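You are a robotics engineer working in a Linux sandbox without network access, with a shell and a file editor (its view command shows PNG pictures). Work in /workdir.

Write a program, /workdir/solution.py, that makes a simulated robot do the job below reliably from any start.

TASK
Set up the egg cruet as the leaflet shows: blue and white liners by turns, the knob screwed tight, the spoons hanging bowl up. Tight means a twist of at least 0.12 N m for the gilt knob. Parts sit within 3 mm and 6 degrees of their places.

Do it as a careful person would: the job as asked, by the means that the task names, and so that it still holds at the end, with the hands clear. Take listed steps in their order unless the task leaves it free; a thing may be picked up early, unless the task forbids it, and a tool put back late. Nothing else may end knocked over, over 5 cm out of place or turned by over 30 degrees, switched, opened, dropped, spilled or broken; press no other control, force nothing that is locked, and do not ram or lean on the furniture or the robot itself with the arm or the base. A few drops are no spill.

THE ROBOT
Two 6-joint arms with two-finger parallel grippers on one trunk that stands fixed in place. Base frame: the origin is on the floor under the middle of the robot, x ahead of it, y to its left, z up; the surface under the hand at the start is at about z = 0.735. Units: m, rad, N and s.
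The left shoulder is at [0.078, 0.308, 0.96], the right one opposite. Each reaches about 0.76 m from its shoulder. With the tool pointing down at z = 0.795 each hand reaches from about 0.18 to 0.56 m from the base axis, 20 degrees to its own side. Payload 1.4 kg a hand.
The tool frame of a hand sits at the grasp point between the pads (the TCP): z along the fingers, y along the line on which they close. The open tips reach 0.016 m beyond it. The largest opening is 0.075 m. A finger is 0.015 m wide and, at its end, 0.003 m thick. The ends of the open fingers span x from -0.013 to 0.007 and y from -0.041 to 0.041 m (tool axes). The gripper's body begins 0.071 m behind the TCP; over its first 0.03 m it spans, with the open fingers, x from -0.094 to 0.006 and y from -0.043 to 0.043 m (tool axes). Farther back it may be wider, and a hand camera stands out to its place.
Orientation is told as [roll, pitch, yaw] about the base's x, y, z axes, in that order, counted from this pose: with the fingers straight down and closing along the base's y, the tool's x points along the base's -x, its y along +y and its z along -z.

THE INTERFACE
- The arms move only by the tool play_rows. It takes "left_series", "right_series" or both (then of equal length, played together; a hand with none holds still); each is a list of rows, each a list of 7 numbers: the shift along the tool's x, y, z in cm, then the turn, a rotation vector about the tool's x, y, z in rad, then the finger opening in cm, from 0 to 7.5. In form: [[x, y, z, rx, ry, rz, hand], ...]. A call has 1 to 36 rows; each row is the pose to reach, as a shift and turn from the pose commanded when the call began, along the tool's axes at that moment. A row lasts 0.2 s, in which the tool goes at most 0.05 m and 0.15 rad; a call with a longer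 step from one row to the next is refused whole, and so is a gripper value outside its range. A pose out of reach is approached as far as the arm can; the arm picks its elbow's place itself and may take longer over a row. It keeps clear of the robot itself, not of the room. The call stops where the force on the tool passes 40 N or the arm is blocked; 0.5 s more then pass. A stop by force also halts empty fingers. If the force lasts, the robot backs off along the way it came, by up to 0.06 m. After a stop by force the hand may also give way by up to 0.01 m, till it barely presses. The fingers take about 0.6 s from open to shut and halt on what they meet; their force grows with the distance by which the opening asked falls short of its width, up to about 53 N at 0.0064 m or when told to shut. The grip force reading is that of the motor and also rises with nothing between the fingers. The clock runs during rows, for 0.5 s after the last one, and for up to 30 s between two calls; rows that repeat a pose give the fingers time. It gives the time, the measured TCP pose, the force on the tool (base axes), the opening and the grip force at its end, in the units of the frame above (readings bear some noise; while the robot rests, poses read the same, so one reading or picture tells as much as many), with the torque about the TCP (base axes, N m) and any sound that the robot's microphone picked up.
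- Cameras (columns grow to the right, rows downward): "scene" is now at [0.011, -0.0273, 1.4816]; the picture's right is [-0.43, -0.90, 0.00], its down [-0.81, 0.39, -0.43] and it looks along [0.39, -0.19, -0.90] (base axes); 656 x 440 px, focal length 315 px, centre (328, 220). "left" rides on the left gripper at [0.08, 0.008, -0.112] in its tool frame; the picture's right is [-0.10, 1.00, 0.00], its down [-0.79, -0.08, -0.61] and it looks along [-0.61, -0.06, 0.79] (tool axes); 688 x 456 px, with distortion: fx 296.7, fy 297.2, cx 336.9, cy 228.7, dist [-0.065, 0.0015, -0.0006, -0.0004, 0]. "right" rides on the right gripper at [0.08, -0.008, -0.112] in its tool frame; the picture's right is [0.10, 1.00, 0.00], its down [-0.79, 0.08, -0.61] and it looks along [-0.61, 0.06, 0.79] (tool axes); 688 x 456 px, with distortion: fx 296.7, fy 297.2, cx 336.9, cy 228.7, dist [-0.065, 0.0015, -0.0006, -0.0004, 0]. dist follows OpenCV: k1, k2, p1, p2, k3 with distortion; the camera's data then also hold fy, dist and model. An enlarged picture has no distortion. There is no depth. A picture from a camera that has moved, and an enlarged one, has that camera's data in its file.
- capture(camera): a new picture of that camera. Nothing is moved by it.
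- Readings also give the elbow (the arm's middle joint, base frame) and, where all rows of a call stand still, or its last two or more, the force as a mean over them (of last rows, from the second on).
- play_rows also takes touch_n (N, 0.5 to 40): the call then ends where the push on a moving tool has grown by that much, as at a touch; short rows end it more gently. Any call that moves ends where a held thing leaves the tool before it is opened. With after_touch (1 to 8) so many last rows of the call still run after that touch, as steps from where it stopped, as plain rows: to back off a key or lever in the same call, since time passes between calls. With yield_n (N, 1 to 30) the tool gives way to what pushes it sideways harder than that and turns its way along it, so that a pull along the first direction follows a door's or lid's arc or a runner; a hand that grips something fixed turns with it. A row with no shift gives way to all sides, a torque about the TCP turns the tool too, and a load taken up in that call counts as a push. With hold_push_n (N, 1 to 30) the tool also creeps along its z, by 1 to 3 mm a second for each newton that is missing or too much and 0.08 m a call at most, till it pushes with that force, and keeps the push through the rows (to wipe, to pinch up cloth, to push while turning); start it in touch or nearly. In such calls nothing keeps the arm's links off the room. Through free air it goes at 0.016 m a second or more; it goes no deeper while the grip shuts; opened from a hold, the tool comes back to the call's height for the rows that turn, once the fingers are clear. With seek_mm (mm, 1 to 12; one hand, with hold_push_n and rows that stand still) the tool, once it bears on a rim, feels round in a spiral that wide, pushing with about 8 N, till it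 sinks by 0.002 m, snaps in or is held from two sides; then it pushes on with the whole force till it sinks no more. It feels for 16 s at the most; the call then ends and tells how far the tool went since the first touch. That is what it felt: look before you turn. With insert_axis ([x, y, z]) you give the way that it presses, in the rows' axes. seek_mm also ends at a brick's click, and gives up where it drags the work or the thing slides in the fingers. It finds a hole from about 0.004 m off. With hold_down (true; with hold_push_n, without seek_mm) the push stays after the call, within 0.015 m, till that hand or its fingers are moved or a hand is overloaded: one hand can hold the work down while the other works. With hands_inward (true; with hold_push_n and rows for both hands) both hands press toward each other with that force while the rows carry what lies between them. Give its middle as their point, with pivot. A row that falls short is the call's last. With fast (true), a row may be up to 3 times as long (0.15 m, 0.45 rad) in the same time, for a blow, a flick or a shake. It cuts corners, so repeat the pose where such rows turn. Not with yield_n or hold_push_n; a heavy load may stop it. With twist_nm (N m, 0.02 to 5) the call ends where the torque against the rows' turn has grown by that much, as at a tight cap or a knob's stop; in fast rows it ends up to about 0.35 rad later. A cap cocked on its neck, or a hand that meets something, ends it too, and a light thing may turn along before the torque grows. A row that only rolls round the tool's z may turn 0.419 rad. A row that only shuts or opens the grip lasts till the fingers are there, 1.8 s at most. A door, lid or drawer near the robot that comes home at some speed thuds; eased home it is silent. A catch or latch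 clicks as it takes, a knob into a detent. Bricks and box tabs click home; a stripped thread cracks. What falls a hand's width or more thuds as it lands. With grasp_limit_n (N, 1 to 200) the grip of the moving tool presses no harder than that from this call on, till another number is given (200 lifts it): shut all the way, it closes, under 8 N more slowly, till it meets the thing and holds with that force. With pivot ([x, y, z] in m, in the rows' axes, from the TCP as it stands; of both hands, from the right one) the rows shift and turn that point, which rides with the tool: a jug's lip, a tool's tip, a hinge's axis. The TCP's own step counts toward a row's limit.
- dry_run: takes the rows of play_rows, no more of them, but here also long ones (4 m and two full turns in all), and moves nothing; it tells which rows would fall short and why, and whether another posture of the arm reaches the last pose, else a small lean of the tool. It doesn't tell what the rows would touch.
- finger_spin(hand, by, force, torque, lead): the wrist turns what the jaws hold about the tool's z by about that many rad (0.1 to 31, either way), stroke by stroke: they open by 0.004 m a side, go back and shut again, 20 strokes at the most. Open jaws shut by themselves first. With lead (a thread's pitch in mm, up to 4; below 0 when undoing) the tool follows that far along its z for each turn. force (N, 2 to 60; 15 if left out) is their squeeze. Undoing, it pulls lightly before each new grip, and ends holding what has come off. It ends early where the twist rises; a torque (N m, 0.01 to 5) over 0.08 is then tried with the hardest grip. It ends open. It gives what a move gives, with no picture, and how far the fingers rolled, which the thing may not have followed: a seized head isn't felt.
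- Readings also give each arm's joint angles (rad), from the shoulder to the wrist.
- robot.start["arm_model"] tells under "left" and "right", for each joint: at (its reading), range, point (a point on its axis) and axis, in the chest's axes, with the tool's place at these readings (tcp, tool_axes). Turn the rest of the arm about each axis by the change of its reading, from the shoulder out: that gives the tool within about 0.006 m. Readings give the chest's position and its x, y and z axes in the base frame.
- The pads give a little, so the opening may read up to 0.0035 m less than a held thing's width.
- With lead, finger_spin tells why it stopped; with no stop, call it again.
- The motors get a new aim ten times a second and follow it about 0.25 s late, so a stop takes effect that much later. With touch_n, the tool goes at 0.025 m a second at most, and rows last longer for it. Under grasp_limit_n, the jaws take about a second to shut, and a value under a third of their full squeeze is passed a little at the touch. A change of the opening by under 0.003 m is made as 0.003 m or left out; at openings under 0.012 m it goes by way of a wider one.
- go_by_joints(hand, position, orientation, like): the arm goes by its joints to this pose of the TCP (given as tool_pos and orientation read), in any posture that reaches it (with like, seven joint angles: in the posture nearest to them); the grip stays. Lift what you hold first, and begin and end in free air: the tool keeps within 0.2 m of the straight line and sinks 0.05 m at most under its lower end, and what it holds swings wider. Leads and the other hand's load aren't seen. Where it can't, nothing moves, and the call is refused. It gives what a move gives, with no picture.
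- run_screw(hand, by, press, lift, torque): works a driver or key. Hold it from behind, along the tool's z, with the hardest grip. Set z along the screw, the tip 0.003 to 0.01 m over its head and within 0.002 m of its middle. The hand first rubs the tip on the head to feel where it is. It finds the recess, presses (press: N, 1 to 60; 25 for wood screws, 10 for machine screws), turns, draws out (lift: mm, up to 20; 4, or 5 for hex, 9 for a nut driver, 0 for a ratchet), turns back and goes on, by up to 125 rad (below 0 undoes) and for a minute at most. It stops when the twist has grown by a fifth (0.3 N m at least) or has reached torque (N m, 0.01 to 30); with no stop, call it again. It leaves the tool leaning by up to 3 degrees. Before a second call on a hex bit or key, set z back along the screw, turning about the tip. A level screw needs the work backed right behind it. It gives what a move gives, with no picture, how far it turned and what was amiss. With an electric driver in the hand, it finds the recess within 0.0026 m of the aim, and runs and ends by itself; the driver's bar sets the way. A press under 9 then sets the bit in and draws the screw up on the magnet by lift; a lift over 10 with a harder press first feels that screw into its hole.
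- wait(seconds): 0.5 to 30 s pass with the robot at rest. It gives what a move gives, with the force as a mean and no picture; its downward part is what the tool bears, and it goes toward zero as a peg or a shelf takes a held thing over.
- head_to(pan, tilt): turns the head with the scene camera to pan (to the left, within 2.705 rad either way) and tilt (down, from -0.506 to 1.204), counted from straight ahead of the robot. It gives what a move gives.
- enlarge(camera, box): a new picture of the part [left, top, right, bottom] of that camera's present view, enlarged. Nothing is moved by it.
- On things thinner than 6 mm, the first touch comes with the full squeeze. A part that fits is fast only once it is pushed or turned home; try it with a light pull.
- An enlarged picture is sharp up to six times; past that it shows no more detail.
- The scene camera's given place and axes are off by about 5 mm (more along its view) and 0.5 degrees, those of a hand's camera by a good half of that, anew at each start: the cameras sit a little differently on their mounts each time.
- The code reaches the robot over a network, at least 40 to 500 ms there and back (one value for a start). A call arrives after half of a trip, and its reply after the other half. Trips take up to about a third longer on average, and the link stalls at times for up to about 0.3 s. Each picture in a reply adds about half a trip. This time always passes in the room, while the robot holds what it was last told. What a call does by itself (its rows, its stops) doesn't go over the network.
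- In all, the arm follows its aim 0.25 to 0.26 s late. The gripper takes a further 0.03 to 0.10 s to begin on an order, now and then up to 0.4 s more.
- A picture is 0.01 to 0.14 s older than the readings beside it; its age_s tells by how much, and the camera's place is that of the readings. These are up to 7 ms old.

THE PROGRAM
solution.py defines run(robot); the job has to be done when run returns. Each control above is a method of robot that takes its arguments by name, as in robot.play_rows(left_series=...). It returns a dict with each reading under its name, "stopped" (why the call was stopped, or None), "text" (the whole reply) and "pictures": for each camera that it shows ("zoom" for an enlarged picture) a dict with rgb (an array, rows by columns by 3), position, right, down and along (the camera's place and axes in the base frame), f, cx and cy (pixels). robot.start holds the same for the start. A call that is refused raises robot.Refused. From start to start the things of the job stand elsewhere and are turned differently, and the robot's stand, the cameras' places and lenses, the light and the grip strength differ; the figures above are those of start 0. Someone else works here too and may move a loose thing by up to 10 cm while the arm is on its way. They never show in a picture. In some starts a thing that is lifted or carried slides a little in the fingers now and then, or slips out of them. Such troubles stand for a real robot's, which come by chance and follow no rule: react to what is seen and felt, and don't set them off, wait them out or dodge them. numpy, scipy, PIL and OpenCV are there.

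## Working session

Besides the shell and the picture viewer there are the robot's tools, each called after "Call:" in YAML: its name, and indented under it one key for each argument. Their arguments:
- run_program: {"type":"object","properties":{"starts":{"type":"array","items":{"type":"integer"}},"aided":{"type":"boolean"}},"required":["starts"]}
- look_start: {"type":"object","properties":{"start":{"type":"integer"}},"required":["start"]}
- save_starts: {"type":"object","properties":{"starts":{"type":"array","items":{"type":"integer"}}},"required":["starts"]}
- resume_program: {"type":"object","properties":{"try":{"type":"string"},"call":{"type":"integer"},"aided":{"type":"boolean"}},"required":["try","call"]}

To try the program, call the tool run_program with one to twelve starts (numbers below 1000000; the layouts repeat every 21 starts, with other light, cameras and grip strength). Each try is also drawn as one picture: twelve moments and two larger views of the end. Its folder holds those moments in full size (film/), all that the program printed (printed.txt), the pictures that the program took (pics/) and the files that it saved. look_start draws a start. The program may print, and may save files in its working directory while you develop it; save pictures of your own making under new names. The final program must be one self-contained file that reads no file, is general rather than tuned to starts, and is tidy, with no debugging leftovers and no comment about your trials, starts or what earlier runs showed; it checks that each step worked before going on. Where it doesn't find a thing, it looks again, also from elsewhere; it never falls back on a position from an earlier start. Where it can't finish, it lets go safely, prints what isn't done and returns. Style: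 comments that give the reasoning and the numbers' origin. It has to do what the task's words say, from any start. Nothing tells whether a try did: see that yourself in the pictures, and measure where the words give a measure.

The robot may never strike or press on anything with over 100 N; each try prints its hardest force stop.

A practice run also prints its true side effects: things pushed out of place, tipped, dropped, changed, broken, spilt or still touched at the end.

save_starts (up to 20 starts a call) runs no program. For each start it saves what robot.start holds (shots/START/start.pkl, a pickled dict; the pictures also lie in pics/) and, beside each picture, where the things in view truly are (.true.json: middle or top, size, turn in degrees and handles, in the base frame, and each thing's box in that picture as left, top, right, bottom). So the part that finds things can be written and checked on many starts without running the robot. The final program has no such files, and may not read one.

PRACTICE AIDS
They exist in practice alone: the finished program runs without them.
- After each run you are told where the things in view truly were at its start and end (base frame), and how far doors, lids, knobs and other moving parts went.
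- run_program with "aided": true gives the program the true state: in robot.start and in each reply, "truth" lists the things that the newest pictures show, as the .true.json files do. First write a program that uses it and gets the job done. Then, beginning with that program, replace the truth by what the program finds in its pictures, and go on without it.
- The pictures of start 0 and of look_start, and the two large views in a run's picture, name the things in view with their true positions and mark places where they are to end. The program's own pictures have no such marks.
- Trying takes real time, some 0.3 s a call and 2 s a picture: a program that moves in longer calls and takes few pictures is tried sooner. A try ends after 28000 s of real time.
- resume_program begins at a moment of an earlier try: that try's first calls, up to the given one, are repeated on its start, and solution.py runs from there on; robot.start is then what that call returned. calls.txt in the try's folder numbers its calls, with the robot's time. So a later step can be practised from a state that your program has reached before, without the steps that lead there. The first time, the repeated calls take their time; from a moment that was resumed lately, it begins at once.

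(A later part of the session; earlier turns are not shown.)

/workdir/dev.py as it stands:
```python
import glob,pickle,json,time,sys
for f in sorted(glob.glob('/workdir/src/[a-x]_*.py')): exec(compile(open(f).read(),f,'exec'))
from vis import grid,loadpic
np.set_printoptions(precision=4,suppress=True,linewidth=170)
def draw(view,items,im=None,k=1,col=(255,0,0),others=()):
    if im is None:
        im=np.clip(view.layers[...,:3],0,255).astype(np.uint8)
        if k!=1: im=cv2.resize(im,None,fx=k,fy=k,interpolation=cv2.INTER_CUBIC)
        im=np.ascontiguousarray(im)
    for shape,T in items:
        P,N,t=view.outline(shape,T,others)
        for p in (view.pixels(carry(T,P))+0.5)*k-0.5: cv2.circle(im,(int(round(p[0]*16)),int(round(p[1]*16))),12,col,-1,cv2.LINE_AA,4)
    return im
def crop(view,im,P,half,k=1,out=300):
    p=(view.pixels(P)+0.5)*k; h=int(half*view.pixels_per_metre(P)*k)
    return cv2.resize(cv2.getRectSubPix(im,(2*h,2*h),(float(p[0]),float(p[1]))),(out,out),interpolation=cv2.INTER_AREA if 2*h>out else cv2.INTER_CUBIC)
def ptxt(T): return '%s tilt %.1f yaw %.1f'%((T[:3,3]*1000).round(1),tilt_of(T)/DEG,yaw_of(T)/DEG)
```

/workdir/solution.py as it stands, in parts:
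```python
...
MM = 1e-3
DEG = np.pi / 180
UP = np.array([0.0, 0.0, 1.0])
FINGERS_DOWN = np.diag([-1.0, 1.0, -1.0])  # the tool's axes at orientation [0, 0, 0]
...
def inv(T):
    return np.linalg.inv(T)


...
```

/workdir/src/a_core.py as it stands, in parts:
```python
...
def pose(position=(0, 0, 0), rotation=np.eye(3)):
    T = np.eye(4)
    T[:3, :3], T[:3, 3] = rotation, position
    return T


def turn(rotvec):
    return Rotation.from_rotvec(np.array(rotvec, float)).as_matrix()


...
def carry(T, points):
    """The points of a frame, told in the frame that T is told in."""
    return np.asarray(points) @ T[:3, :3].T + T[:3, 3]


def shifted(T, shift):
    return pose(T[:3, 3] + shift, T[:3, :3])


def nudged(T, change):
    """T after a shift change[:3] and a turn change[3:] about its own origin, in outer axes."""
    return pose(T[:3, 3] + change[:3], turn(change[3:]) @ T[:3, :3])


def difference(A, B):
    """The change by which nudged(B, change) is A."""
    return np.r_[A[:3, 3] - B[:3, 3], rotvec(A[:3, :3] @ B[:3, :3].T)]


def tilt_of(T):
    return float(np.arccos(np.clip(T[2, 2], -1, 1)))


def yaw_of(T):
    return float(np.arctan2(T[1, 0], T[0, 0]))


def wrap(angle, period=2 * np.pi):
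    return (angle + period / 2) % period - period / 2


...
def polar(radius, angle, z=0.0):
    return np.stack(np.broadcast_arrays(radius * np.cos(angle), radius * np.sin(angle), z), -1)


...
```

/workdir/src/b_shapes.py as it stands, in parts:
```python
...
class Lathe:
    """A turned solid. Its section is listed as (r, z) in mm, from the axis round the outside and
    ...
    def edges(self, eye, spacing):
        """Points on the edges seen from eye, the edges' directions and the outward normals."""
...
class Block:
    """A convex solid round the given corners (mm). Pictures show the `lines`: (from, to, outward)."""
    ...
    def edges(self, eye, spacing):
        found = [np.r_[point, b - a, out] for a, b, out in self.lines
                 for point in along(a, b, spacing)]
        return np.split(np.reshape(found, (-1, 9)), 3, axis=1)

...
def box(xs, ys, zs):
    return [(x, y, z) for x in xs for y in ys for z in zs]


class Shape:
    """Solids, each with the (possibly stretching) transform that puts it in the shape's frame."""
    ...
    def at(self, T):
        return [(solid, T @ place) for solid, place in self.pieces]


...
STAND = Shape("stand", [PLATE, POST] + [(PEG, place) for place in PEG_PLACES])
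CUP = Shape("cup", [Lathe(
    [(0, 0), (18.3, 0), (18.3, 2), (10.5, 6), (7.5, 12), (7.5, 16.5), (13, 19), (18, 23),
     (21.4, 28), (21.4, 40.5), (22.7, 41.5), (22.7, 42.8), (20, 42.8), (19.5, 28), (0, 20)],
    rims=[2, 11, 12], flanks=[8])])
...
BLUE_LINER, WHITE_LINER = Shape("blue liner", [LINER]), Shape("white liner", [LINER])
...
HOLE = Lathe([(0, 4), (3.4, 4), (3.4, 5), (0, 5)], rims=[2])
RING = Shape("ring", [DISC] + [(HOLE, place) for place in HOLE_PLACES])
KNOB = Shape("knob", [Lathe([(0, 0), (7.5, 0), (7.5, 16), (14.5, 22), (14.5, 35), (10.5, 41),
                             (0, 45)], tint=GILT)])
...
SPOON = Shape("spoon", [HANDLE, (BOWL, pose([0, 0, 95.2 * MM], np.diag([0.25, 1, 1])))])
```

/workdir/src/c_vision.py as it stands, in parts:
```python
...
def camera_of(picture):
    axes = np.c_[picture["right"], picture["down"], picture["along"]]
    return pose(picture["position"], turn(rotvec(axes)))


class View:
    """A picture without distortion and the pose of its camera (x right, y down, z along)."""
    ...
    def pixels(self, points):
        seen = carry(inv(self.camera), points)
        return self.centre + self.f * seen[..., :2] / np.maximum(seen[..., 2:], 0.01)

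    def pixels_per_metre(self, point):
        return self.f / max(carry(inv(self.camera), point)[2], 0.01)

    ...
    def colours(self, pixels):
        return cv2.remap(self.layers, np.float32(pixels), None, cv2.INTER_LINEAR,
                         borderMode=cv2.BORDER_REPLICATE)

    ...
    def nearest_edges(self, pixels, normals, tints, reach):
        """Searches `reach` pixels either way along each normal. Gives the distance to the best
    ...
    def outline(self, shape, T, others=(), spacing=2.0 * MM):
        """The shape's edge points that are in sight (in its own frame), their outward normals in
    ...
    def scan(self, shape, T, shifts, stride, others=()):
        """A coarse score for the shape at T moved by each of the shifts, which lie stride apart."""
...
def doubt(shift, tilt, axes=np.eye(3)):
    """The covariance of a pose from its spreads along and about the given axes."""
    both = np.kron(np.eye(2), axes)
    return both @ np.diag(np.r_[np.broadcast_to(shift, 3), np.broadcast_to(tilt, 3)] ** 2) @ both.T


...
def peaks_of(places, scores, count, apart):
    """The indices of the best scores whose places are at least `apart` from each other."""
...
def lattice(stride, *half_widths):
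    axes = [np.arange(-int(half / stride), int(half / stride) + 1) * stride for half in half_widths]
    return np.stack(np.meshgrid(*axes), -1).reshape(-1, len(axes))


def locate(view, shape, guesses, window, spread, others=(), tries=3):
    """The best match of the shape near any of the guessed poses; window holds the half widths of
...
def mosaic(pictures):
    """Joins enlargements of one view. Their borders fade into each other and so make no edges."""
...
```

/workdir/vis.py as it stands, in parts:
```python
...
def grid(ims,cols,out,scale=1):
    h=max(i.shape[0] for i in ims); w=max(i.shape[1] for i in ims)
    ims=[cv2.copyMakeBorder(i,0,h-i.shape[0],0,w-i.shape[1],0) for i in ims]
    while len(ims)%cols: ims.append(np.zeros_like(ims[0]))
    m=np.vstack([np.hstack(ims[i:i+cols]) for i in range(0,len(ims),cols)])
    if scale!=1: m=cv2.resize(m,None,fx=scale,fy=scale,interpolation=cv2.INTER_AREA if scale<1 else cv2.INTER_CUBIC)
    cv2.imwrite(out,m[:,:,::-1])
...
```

View /workdir/runs/008_start12/film.png

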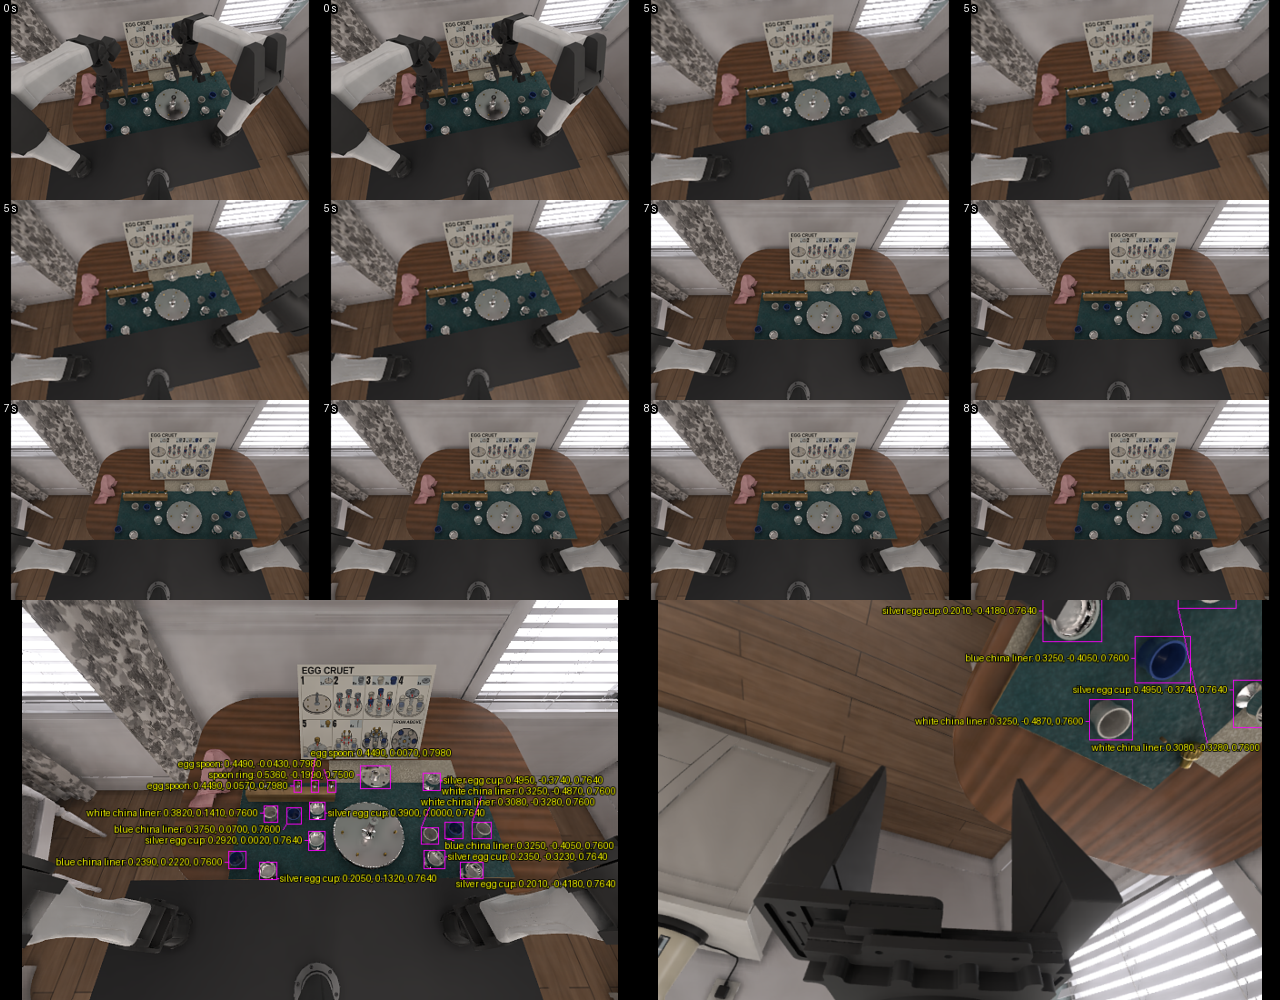

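```bash
cd /workdir; cat >> src/b_shapes.py <<'E'


def border(corners):
    """The sides of a flat face as lines of a Block."""
    corners = np.array(corners, float)
    return [(a, b, a + b - 2 * corners.mean(0)) for a, b in zip(corners, np.roll(corners, 1, 0))]


SLOT_PLACES = [pose([0, (k - 2.5) * 50 * MM, 0]) for k in range(6)]
RACK = Shape("rack", [Block(
    box((-14, 14), (-139, 139), (0, 46)),
    border([(-14, -139, 46), (-14, 139, 46), (14, 139, 46), (14, -139, 46)])
    + [((-14, -139, 0), (-14, 139, 0), (-1, 0, 0))])]
    + [(HOLE, shifted(place, 41 * MM * UP)) for place in SLOT_PLACES])
LEAFLET = Shape("leaflet", [(Block(
    box((0, 3), (-214, 214), (0, 303)),
    border([(0, -214, 0), (0, 214, 0), (0, 214, 303), (0, -214, 303)])),
    pose(rotation=turn([0, 36 * DEG, 0])))])
E
cat > src/d_survey.py <<'E'


# ---------------------------------------------------------------- what stands where

class Thing:
    def __init__(self, shape, T, score=0.0):
        self.shape, self.pose, self.score = shape, T, score

    @property
    def middle(self):
        return carry(self.pose, self.shape.cloud.mean(0))


def solids(things, without=None):
    return [piece for thing in things if thing is not without
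            for piece in thing.shape.at(thing.pose)]


def resting(shape, tilt, heading, yaw=0.0):
    """The shape on the level z = 0 with its middle over the origin, its top tipped to heading."""
    R = turn(polar(tilt, heading + np.pi / 2)) @ turn(yaw * UP)
    cloud = shape.cloud @ R.T
    return pose(-np.r_[cloud[:, :2].mean(0), cloud[:, 2].min()], R)


def ways_to_rest(shape, fallen):
    """Poses to search for: upright or leaning (one side of the foot on the 8 mm step of the mat),
    or else fallen over."""
    headings = np.arange(16) * np.pi / 8
    if shape is RING:
        yaws = np.arange(6) * 10 * DEG
        return [resting(shape, np.pi if fallen else 0, 0, yaw) for yaw in yaws]
    if shape is SPOON:
        return [resting(shape, np.pi / 2, a, a) for a in np.arange(48) * np.pi / 24 if fallen]
    lying = [resting(shape, np.pi / 2, a) for a in headings]
    if shape is KNOB:  # it hardly stands by itself
        return [] if fallen else [resting(shape, 0, 0)] + lying
    if fallen:
        return lying + [resting(shape, np.pi, 0)]
    return [resting(shape, 0, 0)] + [resting(shape, 16 * DEG, a) for a in headings[::4]]


def has_colour(view, shape, T):
    """Edges alone cannot tell the two kinds of liner apart, nor a thing from a stray pattern."""
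    r, g, b, gilt = view.colours(view.pixels(carry(T, shape.cloud[::7]))[None])[0].T
    blue = np.median((b - (r + g) / 2) / (r + g + b + 45))
    if shape in (KNOB, SPOON):
        return np.percentile(gilt, 80) > 0.1
    return blue > 0.13 if shape is BLUE_LINER else blue < 0.1


def search_table(view, shape, fallen, count, level, others, region):
    """Up to `count` likely matches of the shape anywhere in the region (x0, x1, y0, y1). The region
    is cut into fields, since a thing shows other edges when it is seen from another side."""
    stride, x0, x1, y0, y1 = 4 * MM, *region
    half = np.array([(x1 - x0) / 4, (y1 - y0) / 8])
    shifts = lattice(stride, *(half + stride), 0)
    starts, scores = [], []
    for middle in np.array([x0, y0]) + half * [(i, j) for i in (1, 3) for j in (1, 3, 5, 7)]:
        for T in ways_to_rest(shape, fallen):
            T = shifted(T, np.r_[middle, level])
            row = view.scan(shape, T, shifts, stride)
            for k in peaks_of(shifts, row, 6, 0.02):
                if has_colour(view, shape, shifted(T, shifts[k])):
                    starts.append(shifted(T, shifts[k]))
                    scores.append(row[k])
    if not starts:
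        return []
    middles = np.array([Thing(shape, T).middle for T in starts])
    found = []
    for k in peaks_of(middles, scores, count, 0.02):
        guesses = [shifted(T, np.r_[middles[k][:2], level]) for T in ways_to_rest(shape, fallen)]
        match = locate(view, shape, guesses, (0.008, 0.008, 0), doubt([0.01, 0.01, 0.004], 0.15),
                       others)
        if has_colour(view, shape, match.pose):
            found.append(Thing(shape, match.pose, match.score))
    return found
E
cat > t2.py <<'E'
from dev import *
ims=[]
for s in map(int,sys.argv[1:]):
    L=pickle.load(open(f'runs/008_start{s}/log.pkl','rb')); tr=L[0]['truth']
    pic=mosaic([l['pic'] for l in L[2:]]); v=View(pic,camera_of(pic))
    sp=min([t['centre'] for t in tr if t['name']=='egg spoon'],key=lambda c:c[1])
    m=locate(v,STAND,[pose([0.42,-0.05,0.759],turn(a*DEG*UP)) for a in range(-30,30,5)],(0.2,0.3,0),doubt(0.02,[0.02,0.02,0.1]),tries=4)
    S=pose([sp[0]-0.129,sp[1]-0.11,0.759]); v.camera=S@inv(m.pose)@v.camera
    full=View(L[0]['pic'],v.camera); t=time.time()
    lf=locate(full,LEAFLET,[pose([S[0,3]+0.35,S[1,3],0.735],turn(a*DEG*UP)) for a in range(-24,25,3)],(0.12,0.3,0),doubt([0.02,0.02,0.003],[0.01,0.05,0.1]))
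    rk=locate(v,RACK,[pose([S[0,3]+0.1,S[1,3],0.743],turn(a*DEG*UP)) for a in range(-12,13,2)],(0.15,0.35,0),doubt([0.02,0.02,0.001],[0.003,0.003,0.1]))
    print(s,'leaflet',ptxt(inv(S)@lf.pose),'%.2f'%lf.score,'rack',ptxt(inv(S)@rk.pose),'%.2f'%rk.score,'%.1fs'%(time.time()-t))
    fixed=[Thing(STAND,S),Thing(RACK,rk.pose),Thing(LEAFLET,lf.pose)]
    sc=[]
    for P in SLOT_PLACES:
        m=locate(v,SPOON,[rk.pose@P],(0.003,0.003,0),doubt([0.001,0.001,0.001],[0.03,0.03,0.1]),solids(fixed)); fixed.append(Thing(SPOON,m.pose)); sc.append(round(m.score,2))
    print('  spoons',sc)
    im=draw(v,[(t.shape,t.pose) for t in fixed],k=1.3)
    for shape,n,nm in ((CUP,6,'silver'),(BLUE_LINER,3,'blue'),(WHITE_LINER,3,'white'),(RING,1,'spoon ring'),(KNOB,1,'xx')):
        t=time.time(); F=search_table(v,shape,False,n+8 if n>1 else 4,0.74,solids(fixed),(0.17,0.75,-0.62,0.46)); out=[]
        for f in sorted(F,key=lambda f:-f.score):
            c=carry(f.pose,[0,0,(shape.cloud[:,2].max())/2]); d=[(np.linalg.norm(c-q['centre']),q) for q in tr if q['name'].startswith(nm)]
            e,q=min(d,key=lambda x:x[0]) if d else (9,None)
            out.append('%.2f'%f.score+('*(%.0f;%.0f/%d)'%(e*1000,tilt_of(f.pose)/DEG,q['tilt']) if e<0.015 else ''))
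        for f in sorted(F,key=lambda f:-f.score)[:n]: draw(v,[(shape,f.pose)],im,1.3,(255,255,0),solids(fixed))
        print('  ',shape.name,'%.1fs'%(time.time()-t),' '.join(out))
    ims.append(im)
grid(ims[:3],1,'pics/a.png')
E
python t2.py 0 12 2
```

```text
0 leaflet [261.8 -93.7 -23.8] tilt 4.6 yaw -4.2 0.94 rack [159.7 240.  -16.6] tilt 0.4 yaw -0.1 0.62 0.3s
  spoons [0.17, 0.14, 0.2, 0.16, 0.17, 0.14]
   cup 1.3s 0.83*(4;1/0) 0.82*(3;1/0) 0.82*(3;14/14) 0.79*(2;1/0) 0.76*(3;1/0) 0.74*(4;1/0) 0.63 0.62 0.54 0.54 0.00 0.00 0.00 0.00
   blue liner 0.7s 0.93*(9;2/0) 0.92*(6;2/0) 0.89*(5;2/0)
   white liner 1.2s 0.97*(10;3/0) 0.94*(9;3/0) 0.89*(12;2/0) 0.74 0.73 0.69 0.68 0.67 0.65 0.00 0.00
   ring 1.2s 0.89*(4;0/0) 0.51 0.00 0.00
   knob 1.9s 0.75 0.62 0.32 0.24
12 leaflet [298.2  -2.7 -25.3] tilt 4.6 yaw 0.8 0.95 rack [157.6 237.7 -16. ] tilt 0.2 yaw -0.1 0.63 0.4s
  spoons [0.14, 0.19, 0.12, 0.14, 0.15, 0.14]
   cup 1.4s 0.87*(3;1/0) 0.85*(3;1/0) 0.84*(3;1/0) 0.81*(3;1/0) 0.81*(3;1/0) 0.71*(4;1/0) 0.70 0.62 0.59 0.59 0.53 0.00 0.00 0.00
   blue liner 0.7s 0.89*(7;3/0) 0.89*(8;2/0) 0.89*(5;3/0)
   white liner 1.2s 0.97*(9;3/0) 0.95*(12;2/0) 0.93*(9;3/0) 0.78 0.76 0.75 0.74 0.74 0.70 0.68 0.00
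   ring 1.2s 0.72*(2;5/6) 0.31 0.00 0.00
   knob 1.8s 0.54 0.04 0.02
2 leaflet [320.1  72.3 -22.1] tilt 3.7 yaw 11.8 0.94 rack [162.1 234.9 -15.6] tilt 0.1 yaw -0.0 0.44 0.4s
  spoons [0.14, 0.15, 0.18, 0.16, 0.15, 0.19]
   cup 1.5s 0.82*(1;1/0) 0.82*(1;1/0) 0.80*(2;1/0) 0.79*(1;1/0) 0.73*(3;1/0) 0.63 0.61*(3;14/0) 0.57 0.57 0.55 0.54*(9;16/0) 0.53*(5;1/0) 0.45*(13;20/0) 0.36
   blue liner 0.9s 0.94*(8;3/0) 0.89*(10;3/0) 0.86*(5;3/0) 0.48 0.43 0.41
   white liner 1.3s 0.96*(10;3/0) 0.95*(9;3/0) 0.89*(12;3/0) 0.78 0.71 0.68 0.68 0.66 0.63 0.42 0.36
   ring 1.3s 0.85*(5;1/0) 0.37 0.36 0.33
   knob 1.8s 0.86 0.51 0.49 0.16
```

View /workdir/pics/a.png

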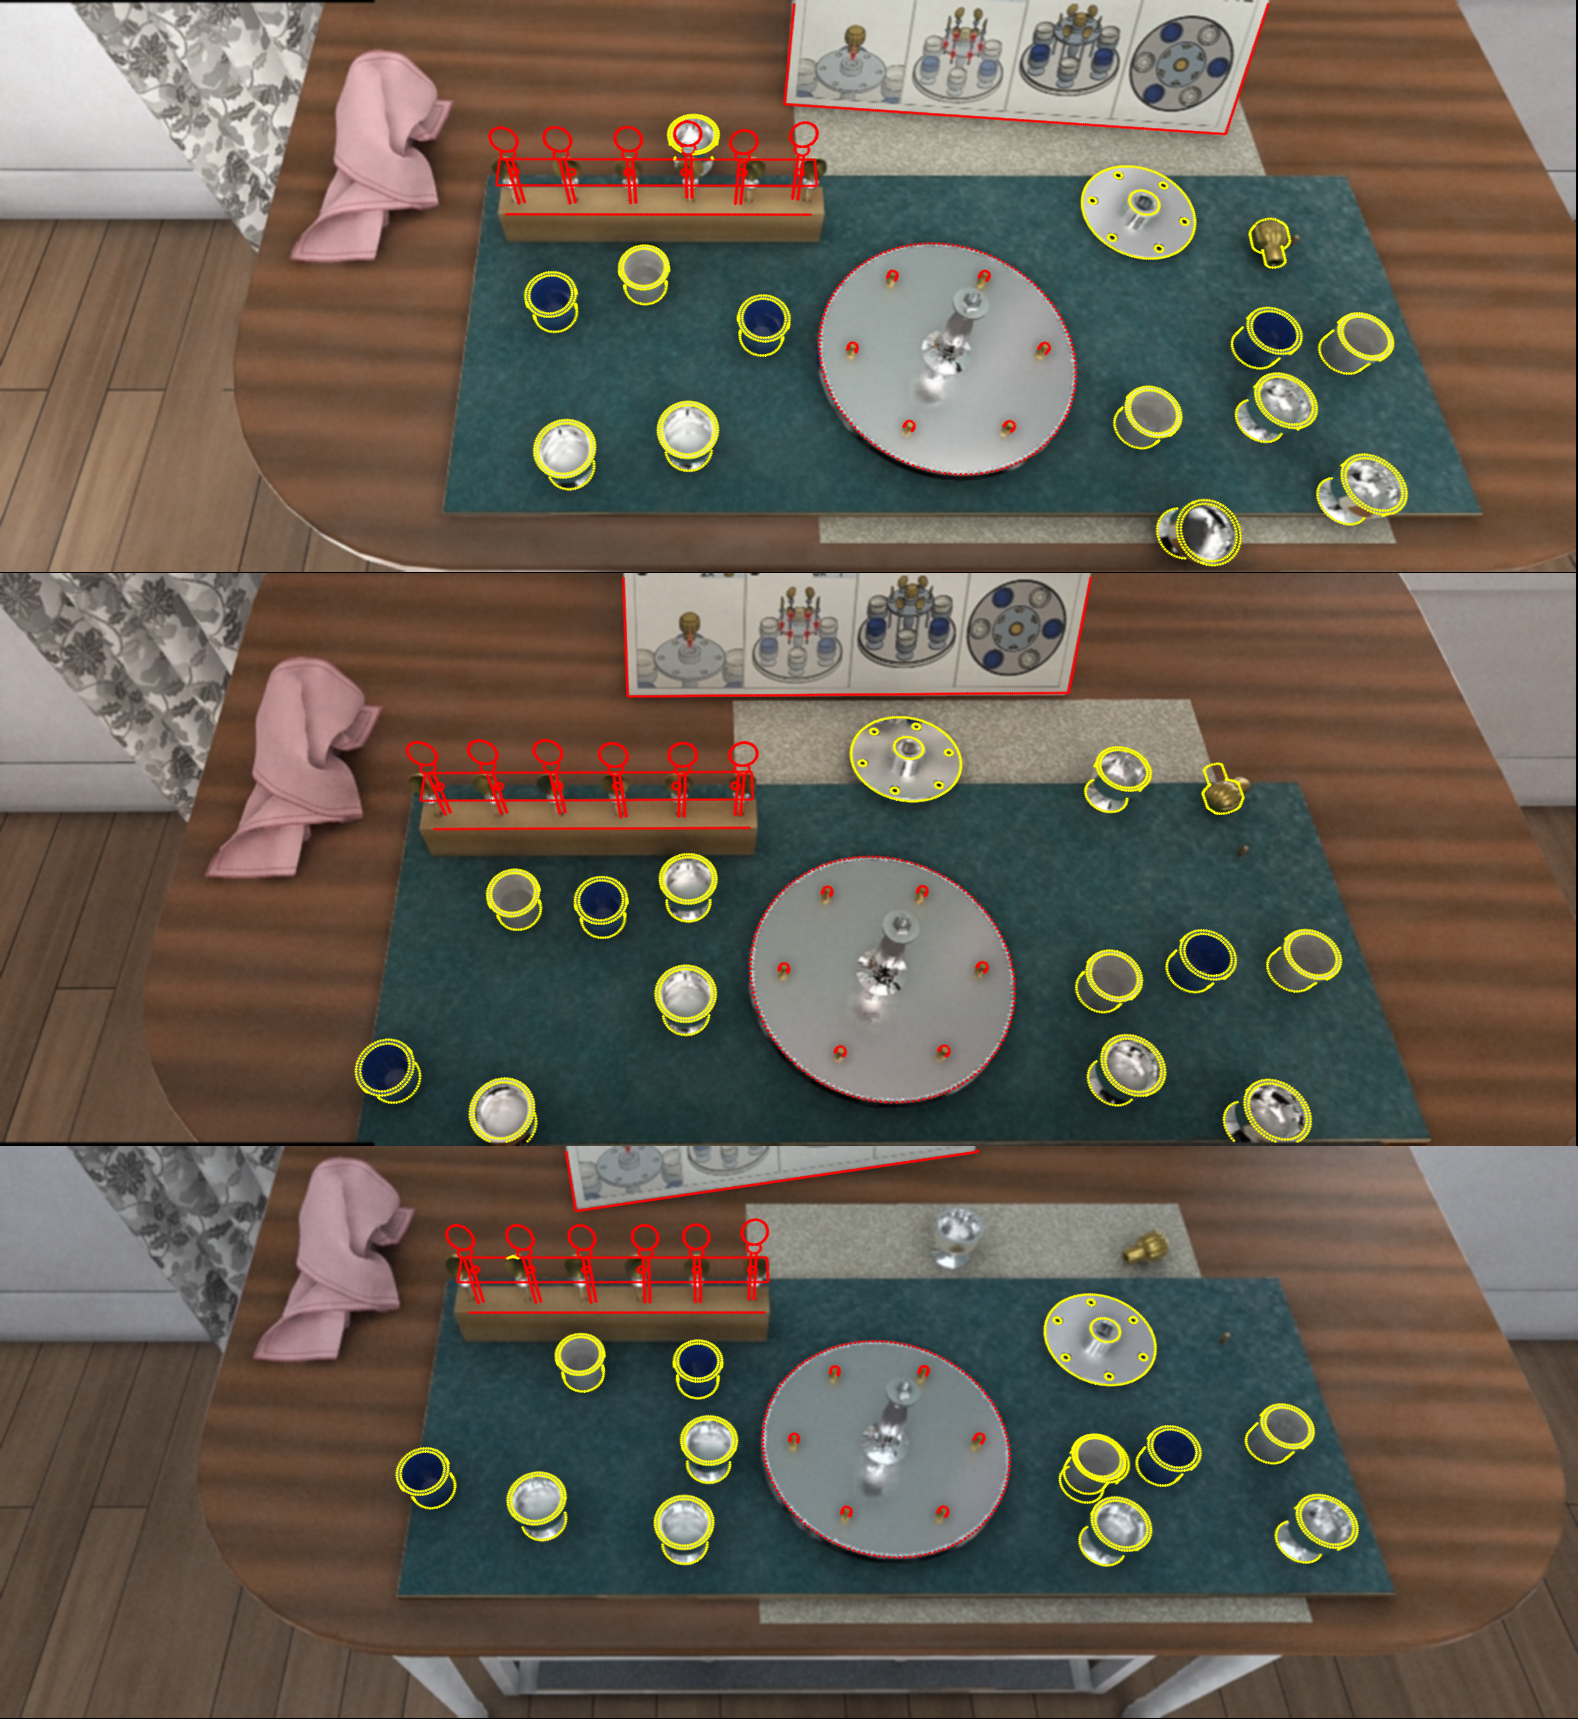

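```bash
cd /workdir; cat > dims.py <<'E'
from dev import *
def refine(obs,build,x0,sig,reaches=(1.2,0.8,0.6,0.5),verbose=True):
    """obs: list of dict(views=[(view,others)],T,exp,spread). build(x)->shape. Joint fit of dims with the poses marginalised."""
    x=np.array(x0,float); sig=np.array(sig,float)
    for reach in reaches:
        shape=build(x); H=np.diag(1/sig**2); g=(np.array(x0)-x)/sig**2; sc=[]
        shapes=[build(x+np.eye(len(x))[i]*0.02) for i in range(len(x))]
        for o in obs:
            m=fit(o['views'],shape,o['T'],reach*MM,o['exp'],o['spread']); o['T']=T=m.pose; sc.append(m.score); o['score']=m.score
            A=np.zeros((6+len(x),)*2); b=np.zeros(6+len(x)); A[:6,:6]=inv(o['spread']); b[:6]=inv(o['spread'])@difference(o['exp'],T)
            for v,others in o['views']:
                P,N,t=v.outline(shape,T,others)
                if len(P)<8: continue
                W=carry(T,P); px=v.pixels(W); w=max(1.5,reach*MM*v.pixels_per_metre(T[:3,3])); gap,st=v.nearest_edges(px,N,t,w)
                J=[np.sum((v.pixels(carry(nudged(T,np.eye(6)[i]*1e-5),P))-px)*N,1)/1e-5 for i in range(6)]
                for s2 in shapes:
                    Q=np.vstack([carry(pl,so.edges(carry(inv(T@pl),v.camera[:3,3]),2*MM)[0]) for so,pl in s2.pieces])
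                    d=np.linalg.norm(P[:,None]-Q[None],axis=2); k=d.argmin(1); ok=d.min(1)<0.1*MM
                    J.append(ok*np.sum((v.pixels(carry(T,Q[k]))-px)*N,1)/0.02)
                J=np.array(J).T; tr=0.25*st**2/(st**2+0.06**2)/((0.4*w)**2+gap**2)
                A+=J.T@(J*tr[:,None]); b+=J.T@(tr*gap)
            K=A[6:,:6]@inv(A[:6,:6]); H+=A[6:,6:]-K@A[:6,6:]; g+=b[6:]-K@b[:6]
        x=x+np.linalg.solve(H,g)
        if verbose: print('  score %.3f'%np.mean(sc),x.round(2))
    print('  sd',np.sqrt(np.diag(inv(H))).round(2))
    return x
def cup(x): return Shape('cup',[Lathe([(0,0),(x[0],0),(x[0],x[1]),(10.5,6),(7.5,12),(7.5,16.5),(13,19),(18,23),(x[2],28),(x[2],40.5),(x[3],41.5),(x[3],42.8),(x[4],42.8),(19.,28),(0,20)],rims=[2,11,12],flanks=[8])])
def liner(x): return Shape('l',[Lathe([(0,0),(x[0],0),(x[1],21),(x[2],25),(x[3],35),(x[4],35),(16,4),(0,3)],rims=[1,4,5],flanks=[1,3])])
def ring(x):
    hole=Lathe([(0,4),(x[5],4),(x[5],x[1]),(0,x[1])],rims=[2])
    return Shape('r',[Lathe([(0,0),(x[0],0),(x[0],x[1]),(x[2],x[1]),(x[2],x[3]),(7,x[3]),(7,10),(0,10)],rims=[2,4])]+[(hole,pose(polar(x[4]*MM,k*60*DEG))) for k in range(6)])
def knob(x): return Shape('k',[Lathe([(0,0),(x[0],0),(x[0],x[1]),(x[2],x[3]),(x[2],x[4]),(x[5],x[6]),(0,x[7])],tint=GILT)])
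def scene(s,run='008'):
    L=pickle.load(open(f'runs/{run}_start{s}/log.pkl','rb')); tr=L[0]['truth']
    pic=mosaic([l['pic'] for l in L[2:]]) if run=='008' else L[2]['pic']; v=View(pic,camera_of(pic))
    sp=min([t['centre'] for t in tr if t['name']=='egg spoon'],key=lambda c:c[1]); S=pose([sp[0]-0.129,sp[1]-0.11,0.759])
    m=locate(v,STAND,[S],(0.03,0.03,0),doubt(0.02,[0.02,0.02,0.1])); v.camera=S@inv(m.pose)@v.camera; v.maps={}
    return v,S,tr,L
E
cat > t1.py <<'E'
from dims import *
O={'cup':[],'liner':[],'ring':[]}
for s in (0,1,2,3,5,7,11,12,14,16,17,19):
    v,S,tr,L=scene(s)
    for q in tr:
        k='cup' if 'cup' in q['name'] else 'liner' if 'liner' in q['name'] else 'ring' if 'ring' in q['name'] else None
        if k and q['tilt']==0 and q['foot_top_z'][0]>0.74:
            T=pose([*q['centre'][:2],0.743],turn(q['yaw']*DEG*UP)); sp=doubt([0.005,0.005,0.001],[0.003,0.003,0.2])
            m=locate(v,{'cup':CUP,'liner':BLUE_LINER,'ring':RING}[k],[T@pose(rotation=turn(a*DEG*UP)) for a in ((0,15,30,45) if k=='ring' else (0,))],(0.004,0.004,0),sp)
            O[k].append(dict(views=[(v,[])],T=m.pose,exp=pose(T[:3,3],turn(yaw_of(m.pose)*UP)),spread=sp,name=q['name'],yaw=q['yaw']))
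    v.maps={}
print('cup'); refine(O['cup'],cup,[18.3,2,21.4,22.7,20],[1]*5)
for c in ('blue','white'): print(c); refine([o for o in O['liner'] if c in o['name']],liner,[18.2,18.4,20.8,20.8,17.8],[1]*5)
print('ring'); refine(O['ring'],ring,[50,5,13,19,41,3.4],[1]*6)
for k in O: print(k,np.mean([o['T'][:3,3]-o['exp'][:3,3] for o in O[k]],0)*1000,np.std([o['T'][:3,3]-o['exp'][:3,3] for o in O[k]],0)*1000)
print([round(wrap(yaw_of(o['T'])/DEG-o['yaw'],60),1) for o in O['ring']])
obs=[];ims=[]
for s in (0,13,16,8):
    v,S,tr,L=scene(s,'009'); v=View(L[1]['pic'],v.camera); P=S[:3,3]+[0.2,-0.28,-0.016]
    m=locate(v,KNOB,[shifted(T,P) for T in ways_to_rest(KNOB,False)],(0.1,0.14,0),doubt([0.01,0.01,0.004],0.15),tries=6); print(ptxt(m.pose),m.score)
    obs.append(dict(views=[(v,[])],T=m.pose,exp=m.pose,spread=doubt(0.004,0.1)))
x=refine(obs,knob,[7.5,16,14.5,22,35,10.5,41,45],[1.5]*8)
for o in obs: v=o['views'][0][0]; print(ptxt(o['T'])); ims.append(crop(v,draw(v,[(knob(x),o['T'])],k=4),carry(o['T'],[0,0,0.022]),0.032,4,400))
grid(ims,4,'pics/a.png')
E
python t1.py
```

```text
cup
  score 0.794 [18.33  1.59 21.39 22.68 19.62]
  score 0.818 [18.35  1.57 21.39 22.68 19.44]
  score 0.826 [18.35  1.6  21.39 22.68 19.35]
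  score 0.830 [18.35  1.63 21.39 22.67 19.29]
  sd [0.05 0.15 0.08 0.02 0.03]
blue
  score 0.815 [17.23 18.39 20.29 20.89 17.69]
  score 0.900 [16.86 18.44 19.79 20.9  17.69]
  score 0.899 [16.7  18.43 19.32 20.91 17.68]
  score 0.896 [16.67 18.28 18.93 20.9  17.68]
  sd [0.06 0.13 0.13 0.03 0.03]
white
  score 0.775 [16.9  17.69 20.08 20.87 17.63]
  score 0.970 [16.64 17.77 19.42 20.88 17.62]
  score 0.964 [16.59 17.77 18.89 20.88 17.62]
  score 0.960 [16.57 17.69 18.48 20.88 17.62]
  sd [0.05 0.12 0.13 0.03 0.03]
ring
  score 0.848 [49.95  4.98 13.42 18.94 40.19  3.3 ]
  score 0.867 [49.95  4.97 13.78 18.95 40.01  3.32]
  score 0.873 [49.95  5.   14.02 18.92 39.97  3.32]
  score 0.879 [49.95  5.02 14.18 18.89 39.96  3.32]
  sd [0.07 0.69 0.13 0.68 0.11 0.07]
cup [ 0.5219 -0.1219  0.0078] [0.3108 0.5262 0.1027]
liner [ 0.4683 -0.0923 -0.0559] [0.2794 0.3807 0.0662]
ring [-0.0812  0.1505  0.0006] [0.1974 0.1717 0.1343]
[29.9, -29.9, -29.9, 29.8, 29.9, -29.7, -29.5, 29.7]
[ 459.2 -500.1  757.1] tilt 101.0 yaw -170.0 0.5959325667045633
[ 545.6 -402.9  756.9] tilt 95.8 yaw -39.7 0.5303304407436307
[ 667.4 -503.4  756.5] tilt 88.7 yaw -21.1 0.3623892845106189
[ 566.2 -257.1  756.4] tilt 104.7 yaw -109.9 0.4347118227762164
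  score 0.481 [ 7.48 16.06 14.16 21.98 35.33 10.56 40.77 44.45]
  score 0.536 [ 7.45 16.05 13.98 22.21 35.7  10.91 40.52 44.35]
  score 0.564 [ 7.46 16.08 13.9  22.34 35.88 11.12 40.33 44.3 ]
  score 0.579 [ 7.46 16.15 13.84 22.33 35.99 11.16 40.29 44.16]
  sd [0.09 0.66 0.11 0.69 0.65 0.32 0.57 0.63]
[ 459.6 -500.5  756.7] tilt 102.0 yaw -171.5
[ 545.5 -402.4  757.3] tilt 95.6 yaw -39.4
[ 667.8 -503.1  755.8] tilt 87.8 yaw -22.2
[ 567.  -257.2  756. ] tilt 106.1 yaw -111.8
```

View /workdir/pics/a.png

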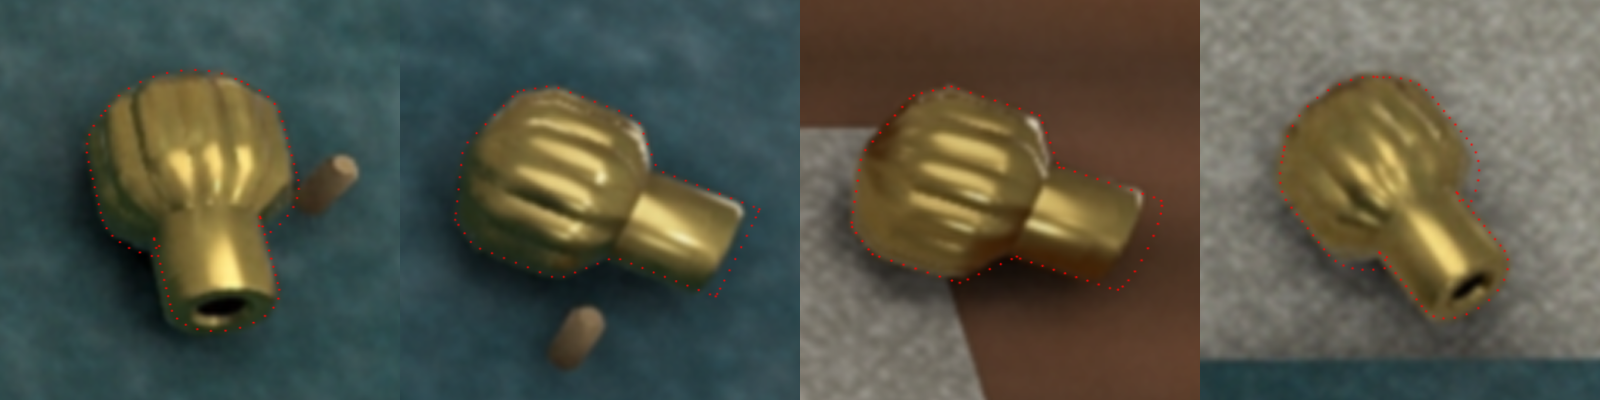

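```bash
cd /workdir; cat > t1.py <<'E'
from dims import *
obs=[];ims=[]
K=knob([7.5,13.5,13.9,19.5,32,10.5,37.5,41])
for s in (0,13,16,8):
    v,S,tr,L=scene(s,'009'); v=View(L[1]['pic'],v.camera); P=S[:3,3]+[0.2,-0.28,-0.016]
    m=locate(v,K,[shifted(T,P) for T in ways_to_rest(KNOB,False)],(0.1,0.14,0),doubt([0.01,0.01,0.004],0.15),tries=6)
    obs.append(dict(views=[(v,[])],T=m.pose,exp=m.pose,spread=doubt(0.004,0.1)))
x=refine(obs,knob,[7.5,13.5,13.9,19.5,32,10.5,37.5,41],[1.5]*8,(2,1.5,1.2,1,0.8,0.6))
for o in obs: v=o['views'][0][0]; print(ptxt(o['T']),o['score']); ims.append(crop(v,draw(v,[(knob(x),o['T'])],k=4),carry(o['T'],[0,0,0.022]),0.032,4,344))
L=pickle.load(open('runs/007_start4/log.pkl','rb')); l=L[7]; rd=l['read']
Tt=pose(rd['right_tool_pos'],Rotation.from_euler('xyz',rd['right_orientation']).as_matrix()@FINGERS_DOWN); C=inv(Tt)@camera_of(l['pic']); v=View(l['pic'],C); print(C)
def back(px,axis,val):
    d=np.c_[(np.array(px,float)-v.centre)/v.f,np.ones(len(px))]@C[:3,:3].T; return ((C[:3,3]+d*((val-C[axis,3])/d[:,axis])[:,None])*1000).round(1)
print(back([(155,47),(157,90),(146,200),(110,415)],1,-0.0375),back([(555,85),(544,125),(543,425)],1,0.0375))
print(back([(138,44),(148,42),(75,130),(0,205)],0,0.007),back([(566,79),(574,82),(640,165),(688,215)],0,0.007))
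for p in ((145,90),(570,120)): ims.append(cv2.resize(cv2.getRectSubPix(np.clip(l['pic']['rgb']*2.0,0,255).astype(np.uint8),(115,115),p),(344,344),interpolation=cv2.INTER_CUBIC))
l=L[9]
ims.append(np.clip(l['pic']['rgb'][:344,170:514]*2.0,0,255).astype(np.uint8))
grid(ims,4,'pics/a.png')
E
python t1.py
```

```text
  score 0.650 [ 7.48 13.53 13.68 20.01 32.46 10.62 37.36 40.97]
  score 0.683 [ 7.48 13.55 13.65 20.25 32.65 10.56 37.36 41.01]
  score 0.693 [ 7.48 13.57 13.61 20.27 32.78 10.55 37.37 41.06]
  score 0.691 [ 7.48 13.59 13.56 20.23 32.88 10.58 37.36 41.1 ]
  score 0.699 [ 7.46 13.63 13.52 20.18 32.95 10.55 37.39 41.13]
  score 0.703 [ 7.46 13.69 13.49 20.1  32.98 10.53 37.42 41.18]
  sd [0.09 0.41 0.1  0.41 0.44 0.44 0.38 0.37]
[ 457.8 -499.9  757.2] tilt 90.8 yaw 87.7 0.7725380400656048
[ 545.1 -398.2  759.7] tilt 82.7 yaw -19.8 0.8055861603738874
[ 668.4 -499.5  757. ] tilt 87.8 yaw -20.4 0.5661706309455221
[ 566.7 -258.2  754.8] tilt 94.5 yaw -80.9 0.6694500974254188
[[ 0.0958 -0.7871 -0.6094  0.0807]
 [ 0.9954  0.076   0.0583 -0.008 ]
 [ 0.0004 -0.6122  0.7907 -0.1114]
 [ 0.      0.      0.      1.    ]]
[[  2.1 -37.5  22.6]
 [ -7.2 -37.5  22.2]
 [-22.6 -37.5   7. ]
 [-40.4 -37.5 -28.8]] [[  5.   37.5  16. ]
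 [ -3.7  37.5  15.6]
 [-38.1  37.5 -27.4]]
[[  7.  -38.7  14.8]
 [  7.  -37.2  15.8]
 [  7.  -42.6 -12.2]
 [  7.  -47.6 -30.1]] [[  7.   38.9  15.1]
 [  7.   40.2  14.3]
 [  7.   45.5  -9.8]
 [  7.   49.4 -21.5]]
```

View /workdir/pics/a.png

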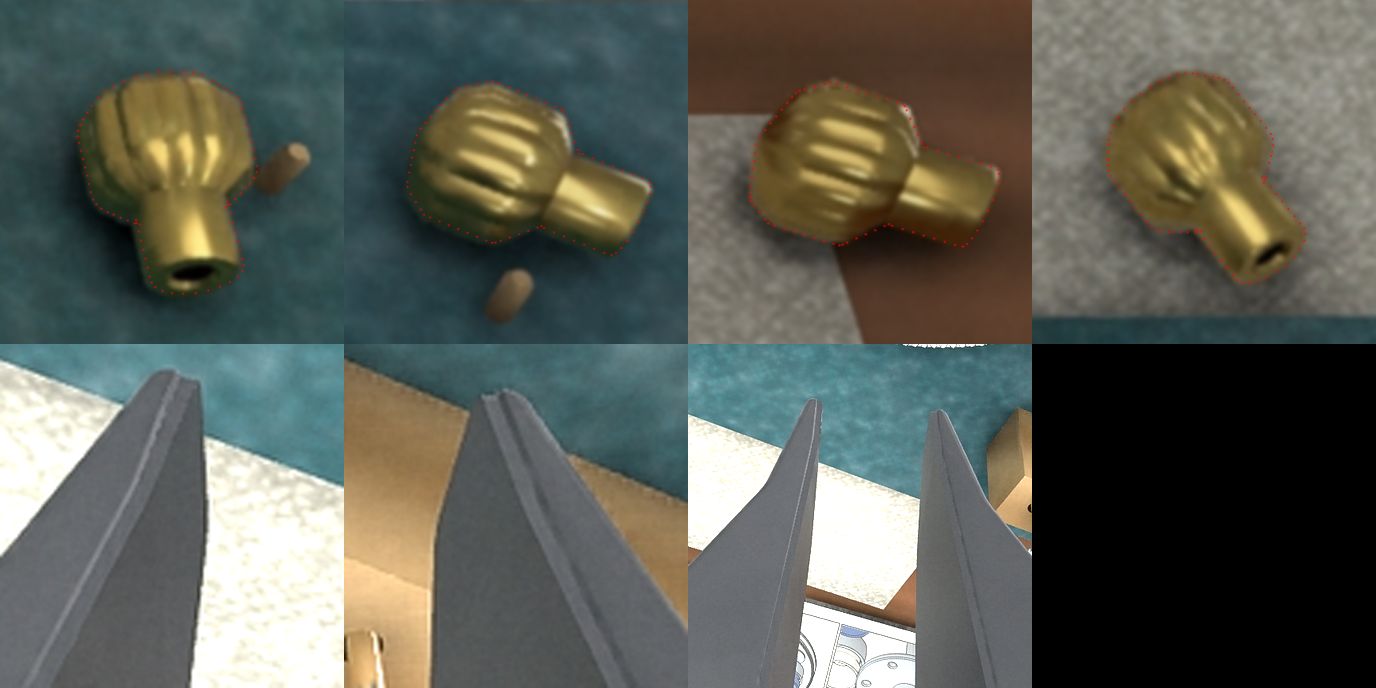

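```bash
cd /workdir; cat > t1.py <<'E'
from dims import *
def fingers(x,w=75):
    P=[]
    for s in (1,-1):
        y=lambda t:s*(w/2+t)
        lines=[((x[0],y(0),x[1]),(x[2],y(0),x[3]),(0,-s,0)),((x[2],y(0),x[3]),(x[4],y(0),-10),(0,-s,0)),
               ((x[5],y(0.3),x[6]),(x[5],y(2.3),x[6]),(0,0,1)),((7,y(x[7]),13),(7,y(x[8]),-8),(0,s,0))]
        P.append(Block(box((0,1),(0,1),(-100,-101)),lines,DARK))
    return Shape('f',P)
obs=[]
for s in range(20):
    st=pickle.load(open(f'shots/{s}/start.pkl','rb'))
    for side in ('left','right'):
        p=dict(st['pictures'][side]); K=np.array([[p['f'],0,p['cx']-0.5],[0,p['fy'],p['cy']-0.5],[0,0,1]]); K2=np.array([[800,0,343.5],[0,800,160-0.5],[0,0,1.]])
        m=cv2.initUndistortRectifyMap(K,np.array(p['dist']),None,K2,(688,456),cv2.CV_32FC1); p.update(rgb=cv2.remap(p['rgb'],*m,cv2.INTER_CUBIC),f=800,cx=344,cy=160)
        Tt=pose(st[side+'_tool_pos'],Rotation.from_euler('xyz',st[side+'_orientation']).as_matrix()@FINGERS_DOWN)
        obs.append(dict(views=[(View(p,inv(Tt)@camera_of(p)),[])],T=np.eye(4),exp=np.eye(4),spread=doubt(0.003,0.004),side=side))
L=pickle.load(open('runs/007_start4/log.pkl','rb')); l=L[7]; rd=l['read']
Tt=pose(rd['right_tool_pos'],Rotation.from_euler('xyz',rd['right_orientation']).as_matrix()@FINGERS_DOWN)
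z=dict(views=[(View(l['pic'],inv(Tt)@camera_of(l['pic'])),[])],T=np.eye(4),exp=np.eye(4),spread=doubt(0.003,0.004),side='z')
obs+=[z]
x=np.array([3.5,17.5,-5,17,-28,5,17,3,6.5])
for it in range(3):
    for o in obs: o['T']=locate(o['views'][0][0],fingers(x),[np.eye(4)],(0.007,0.007,0.009),o['spread']).pose
    x=refine(obs,fingers,x,[3]*9,(1.0,0.7,0.7),False); print(x.round(2))
    for side in('left','right','z'):
        D=np.array([o['T'][:3,3] for o in obs if o['side']==side])*1000; print(side,D.mean(0).round(2),D.std(0).round(2))
print([round(o['score'],2) for o in obs]); print(obs[0]['views'][0][0].camera,obs[1]['views'][0][0].camera)
grid([draw(o['views'][0][0],[(fingers(x),o['T'])])[:300] for o in (z,obs[0],obs[1],obs[5])],2,'pics/a.png')
E
python t1.py
```

```text
  sd [3.   0.57 0.45 0.55 0.51 1.55 2.56 0.28 0.27]
[  3.63  14.92  -5.51  14.44 -24.73   4.24  16.53   2.48   6.19]
left [ 0.1   0.46 -1.4 ] [3.05 1.88 3.23]
right [-0.32  0.36  0.82] [2.39 2.41 3.22]
z [-1.02  0.73  4.  ] [0. 0. 0.]
  sd [3.   0.56 0.45 0.55 0.51 1.5  2.52 0.28 0.27]
[  3.64  14.83  -5.57  14.39 -24.76   4.86  16.64   2.38   6.13]
left [-0.04  0.55 -0.97] [3.14 1.95 3.39]
right [-0.2   0.31  0.81] [2.42 2.37 3.13]
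z [-0.98  0.73  4.  ] [0. 0. 0.]
  sd [3.   0.56 0.45 0.55 0.51 1.48 2.5  0.28 0.27]
[  3.63  14.87  -5.53  14.41 -24.74   5.05  16.67   2.44   6.18]
left [-0.08  0.55 -1.02] [3.13 1.94 3.36]
right [-0.28  0.35  0.84] [2.4  2.41 3.22]
z [-1.01  0.73  3.97] [0. 0. 0.]
[0.44, 0.4, 0.29, 0.63, 0.81, 0.48, 0.35, 0.35, 0.34, 0.39, 0.51, 0.55, 0.47, 0.53, 0.26, 0.4, 0.62, 0.41, 0.47, 0.52, 0.45, 0.46, 0.32, 0.43, 0.49, 0.52, 0.64, 0.7, 0.68, 0.47, 0.45, 0.46, 0.42, 0.52, 0.47, 0.54, 0.5, 0.67, 0.44, 0.37, 0.83]
[[-0.0967 -0.7877 -0.6084  0.0797]
 [ 0.9953 -0.0775 -0.0579  0.0077]
 [-0.0015 -0.6111  0.7915 -0.1129]
 [ 0.      0.      0.      1.    ]] [[ 0.0974 -0.7865 -0.6099  0.0798]
 [ 0.9952  0.0759  0.0611 -0.0085]
 [-0.0018 -0.6129  0.7901 -0.1109]
 [ 0.      0.      0.      1.    ]]
```

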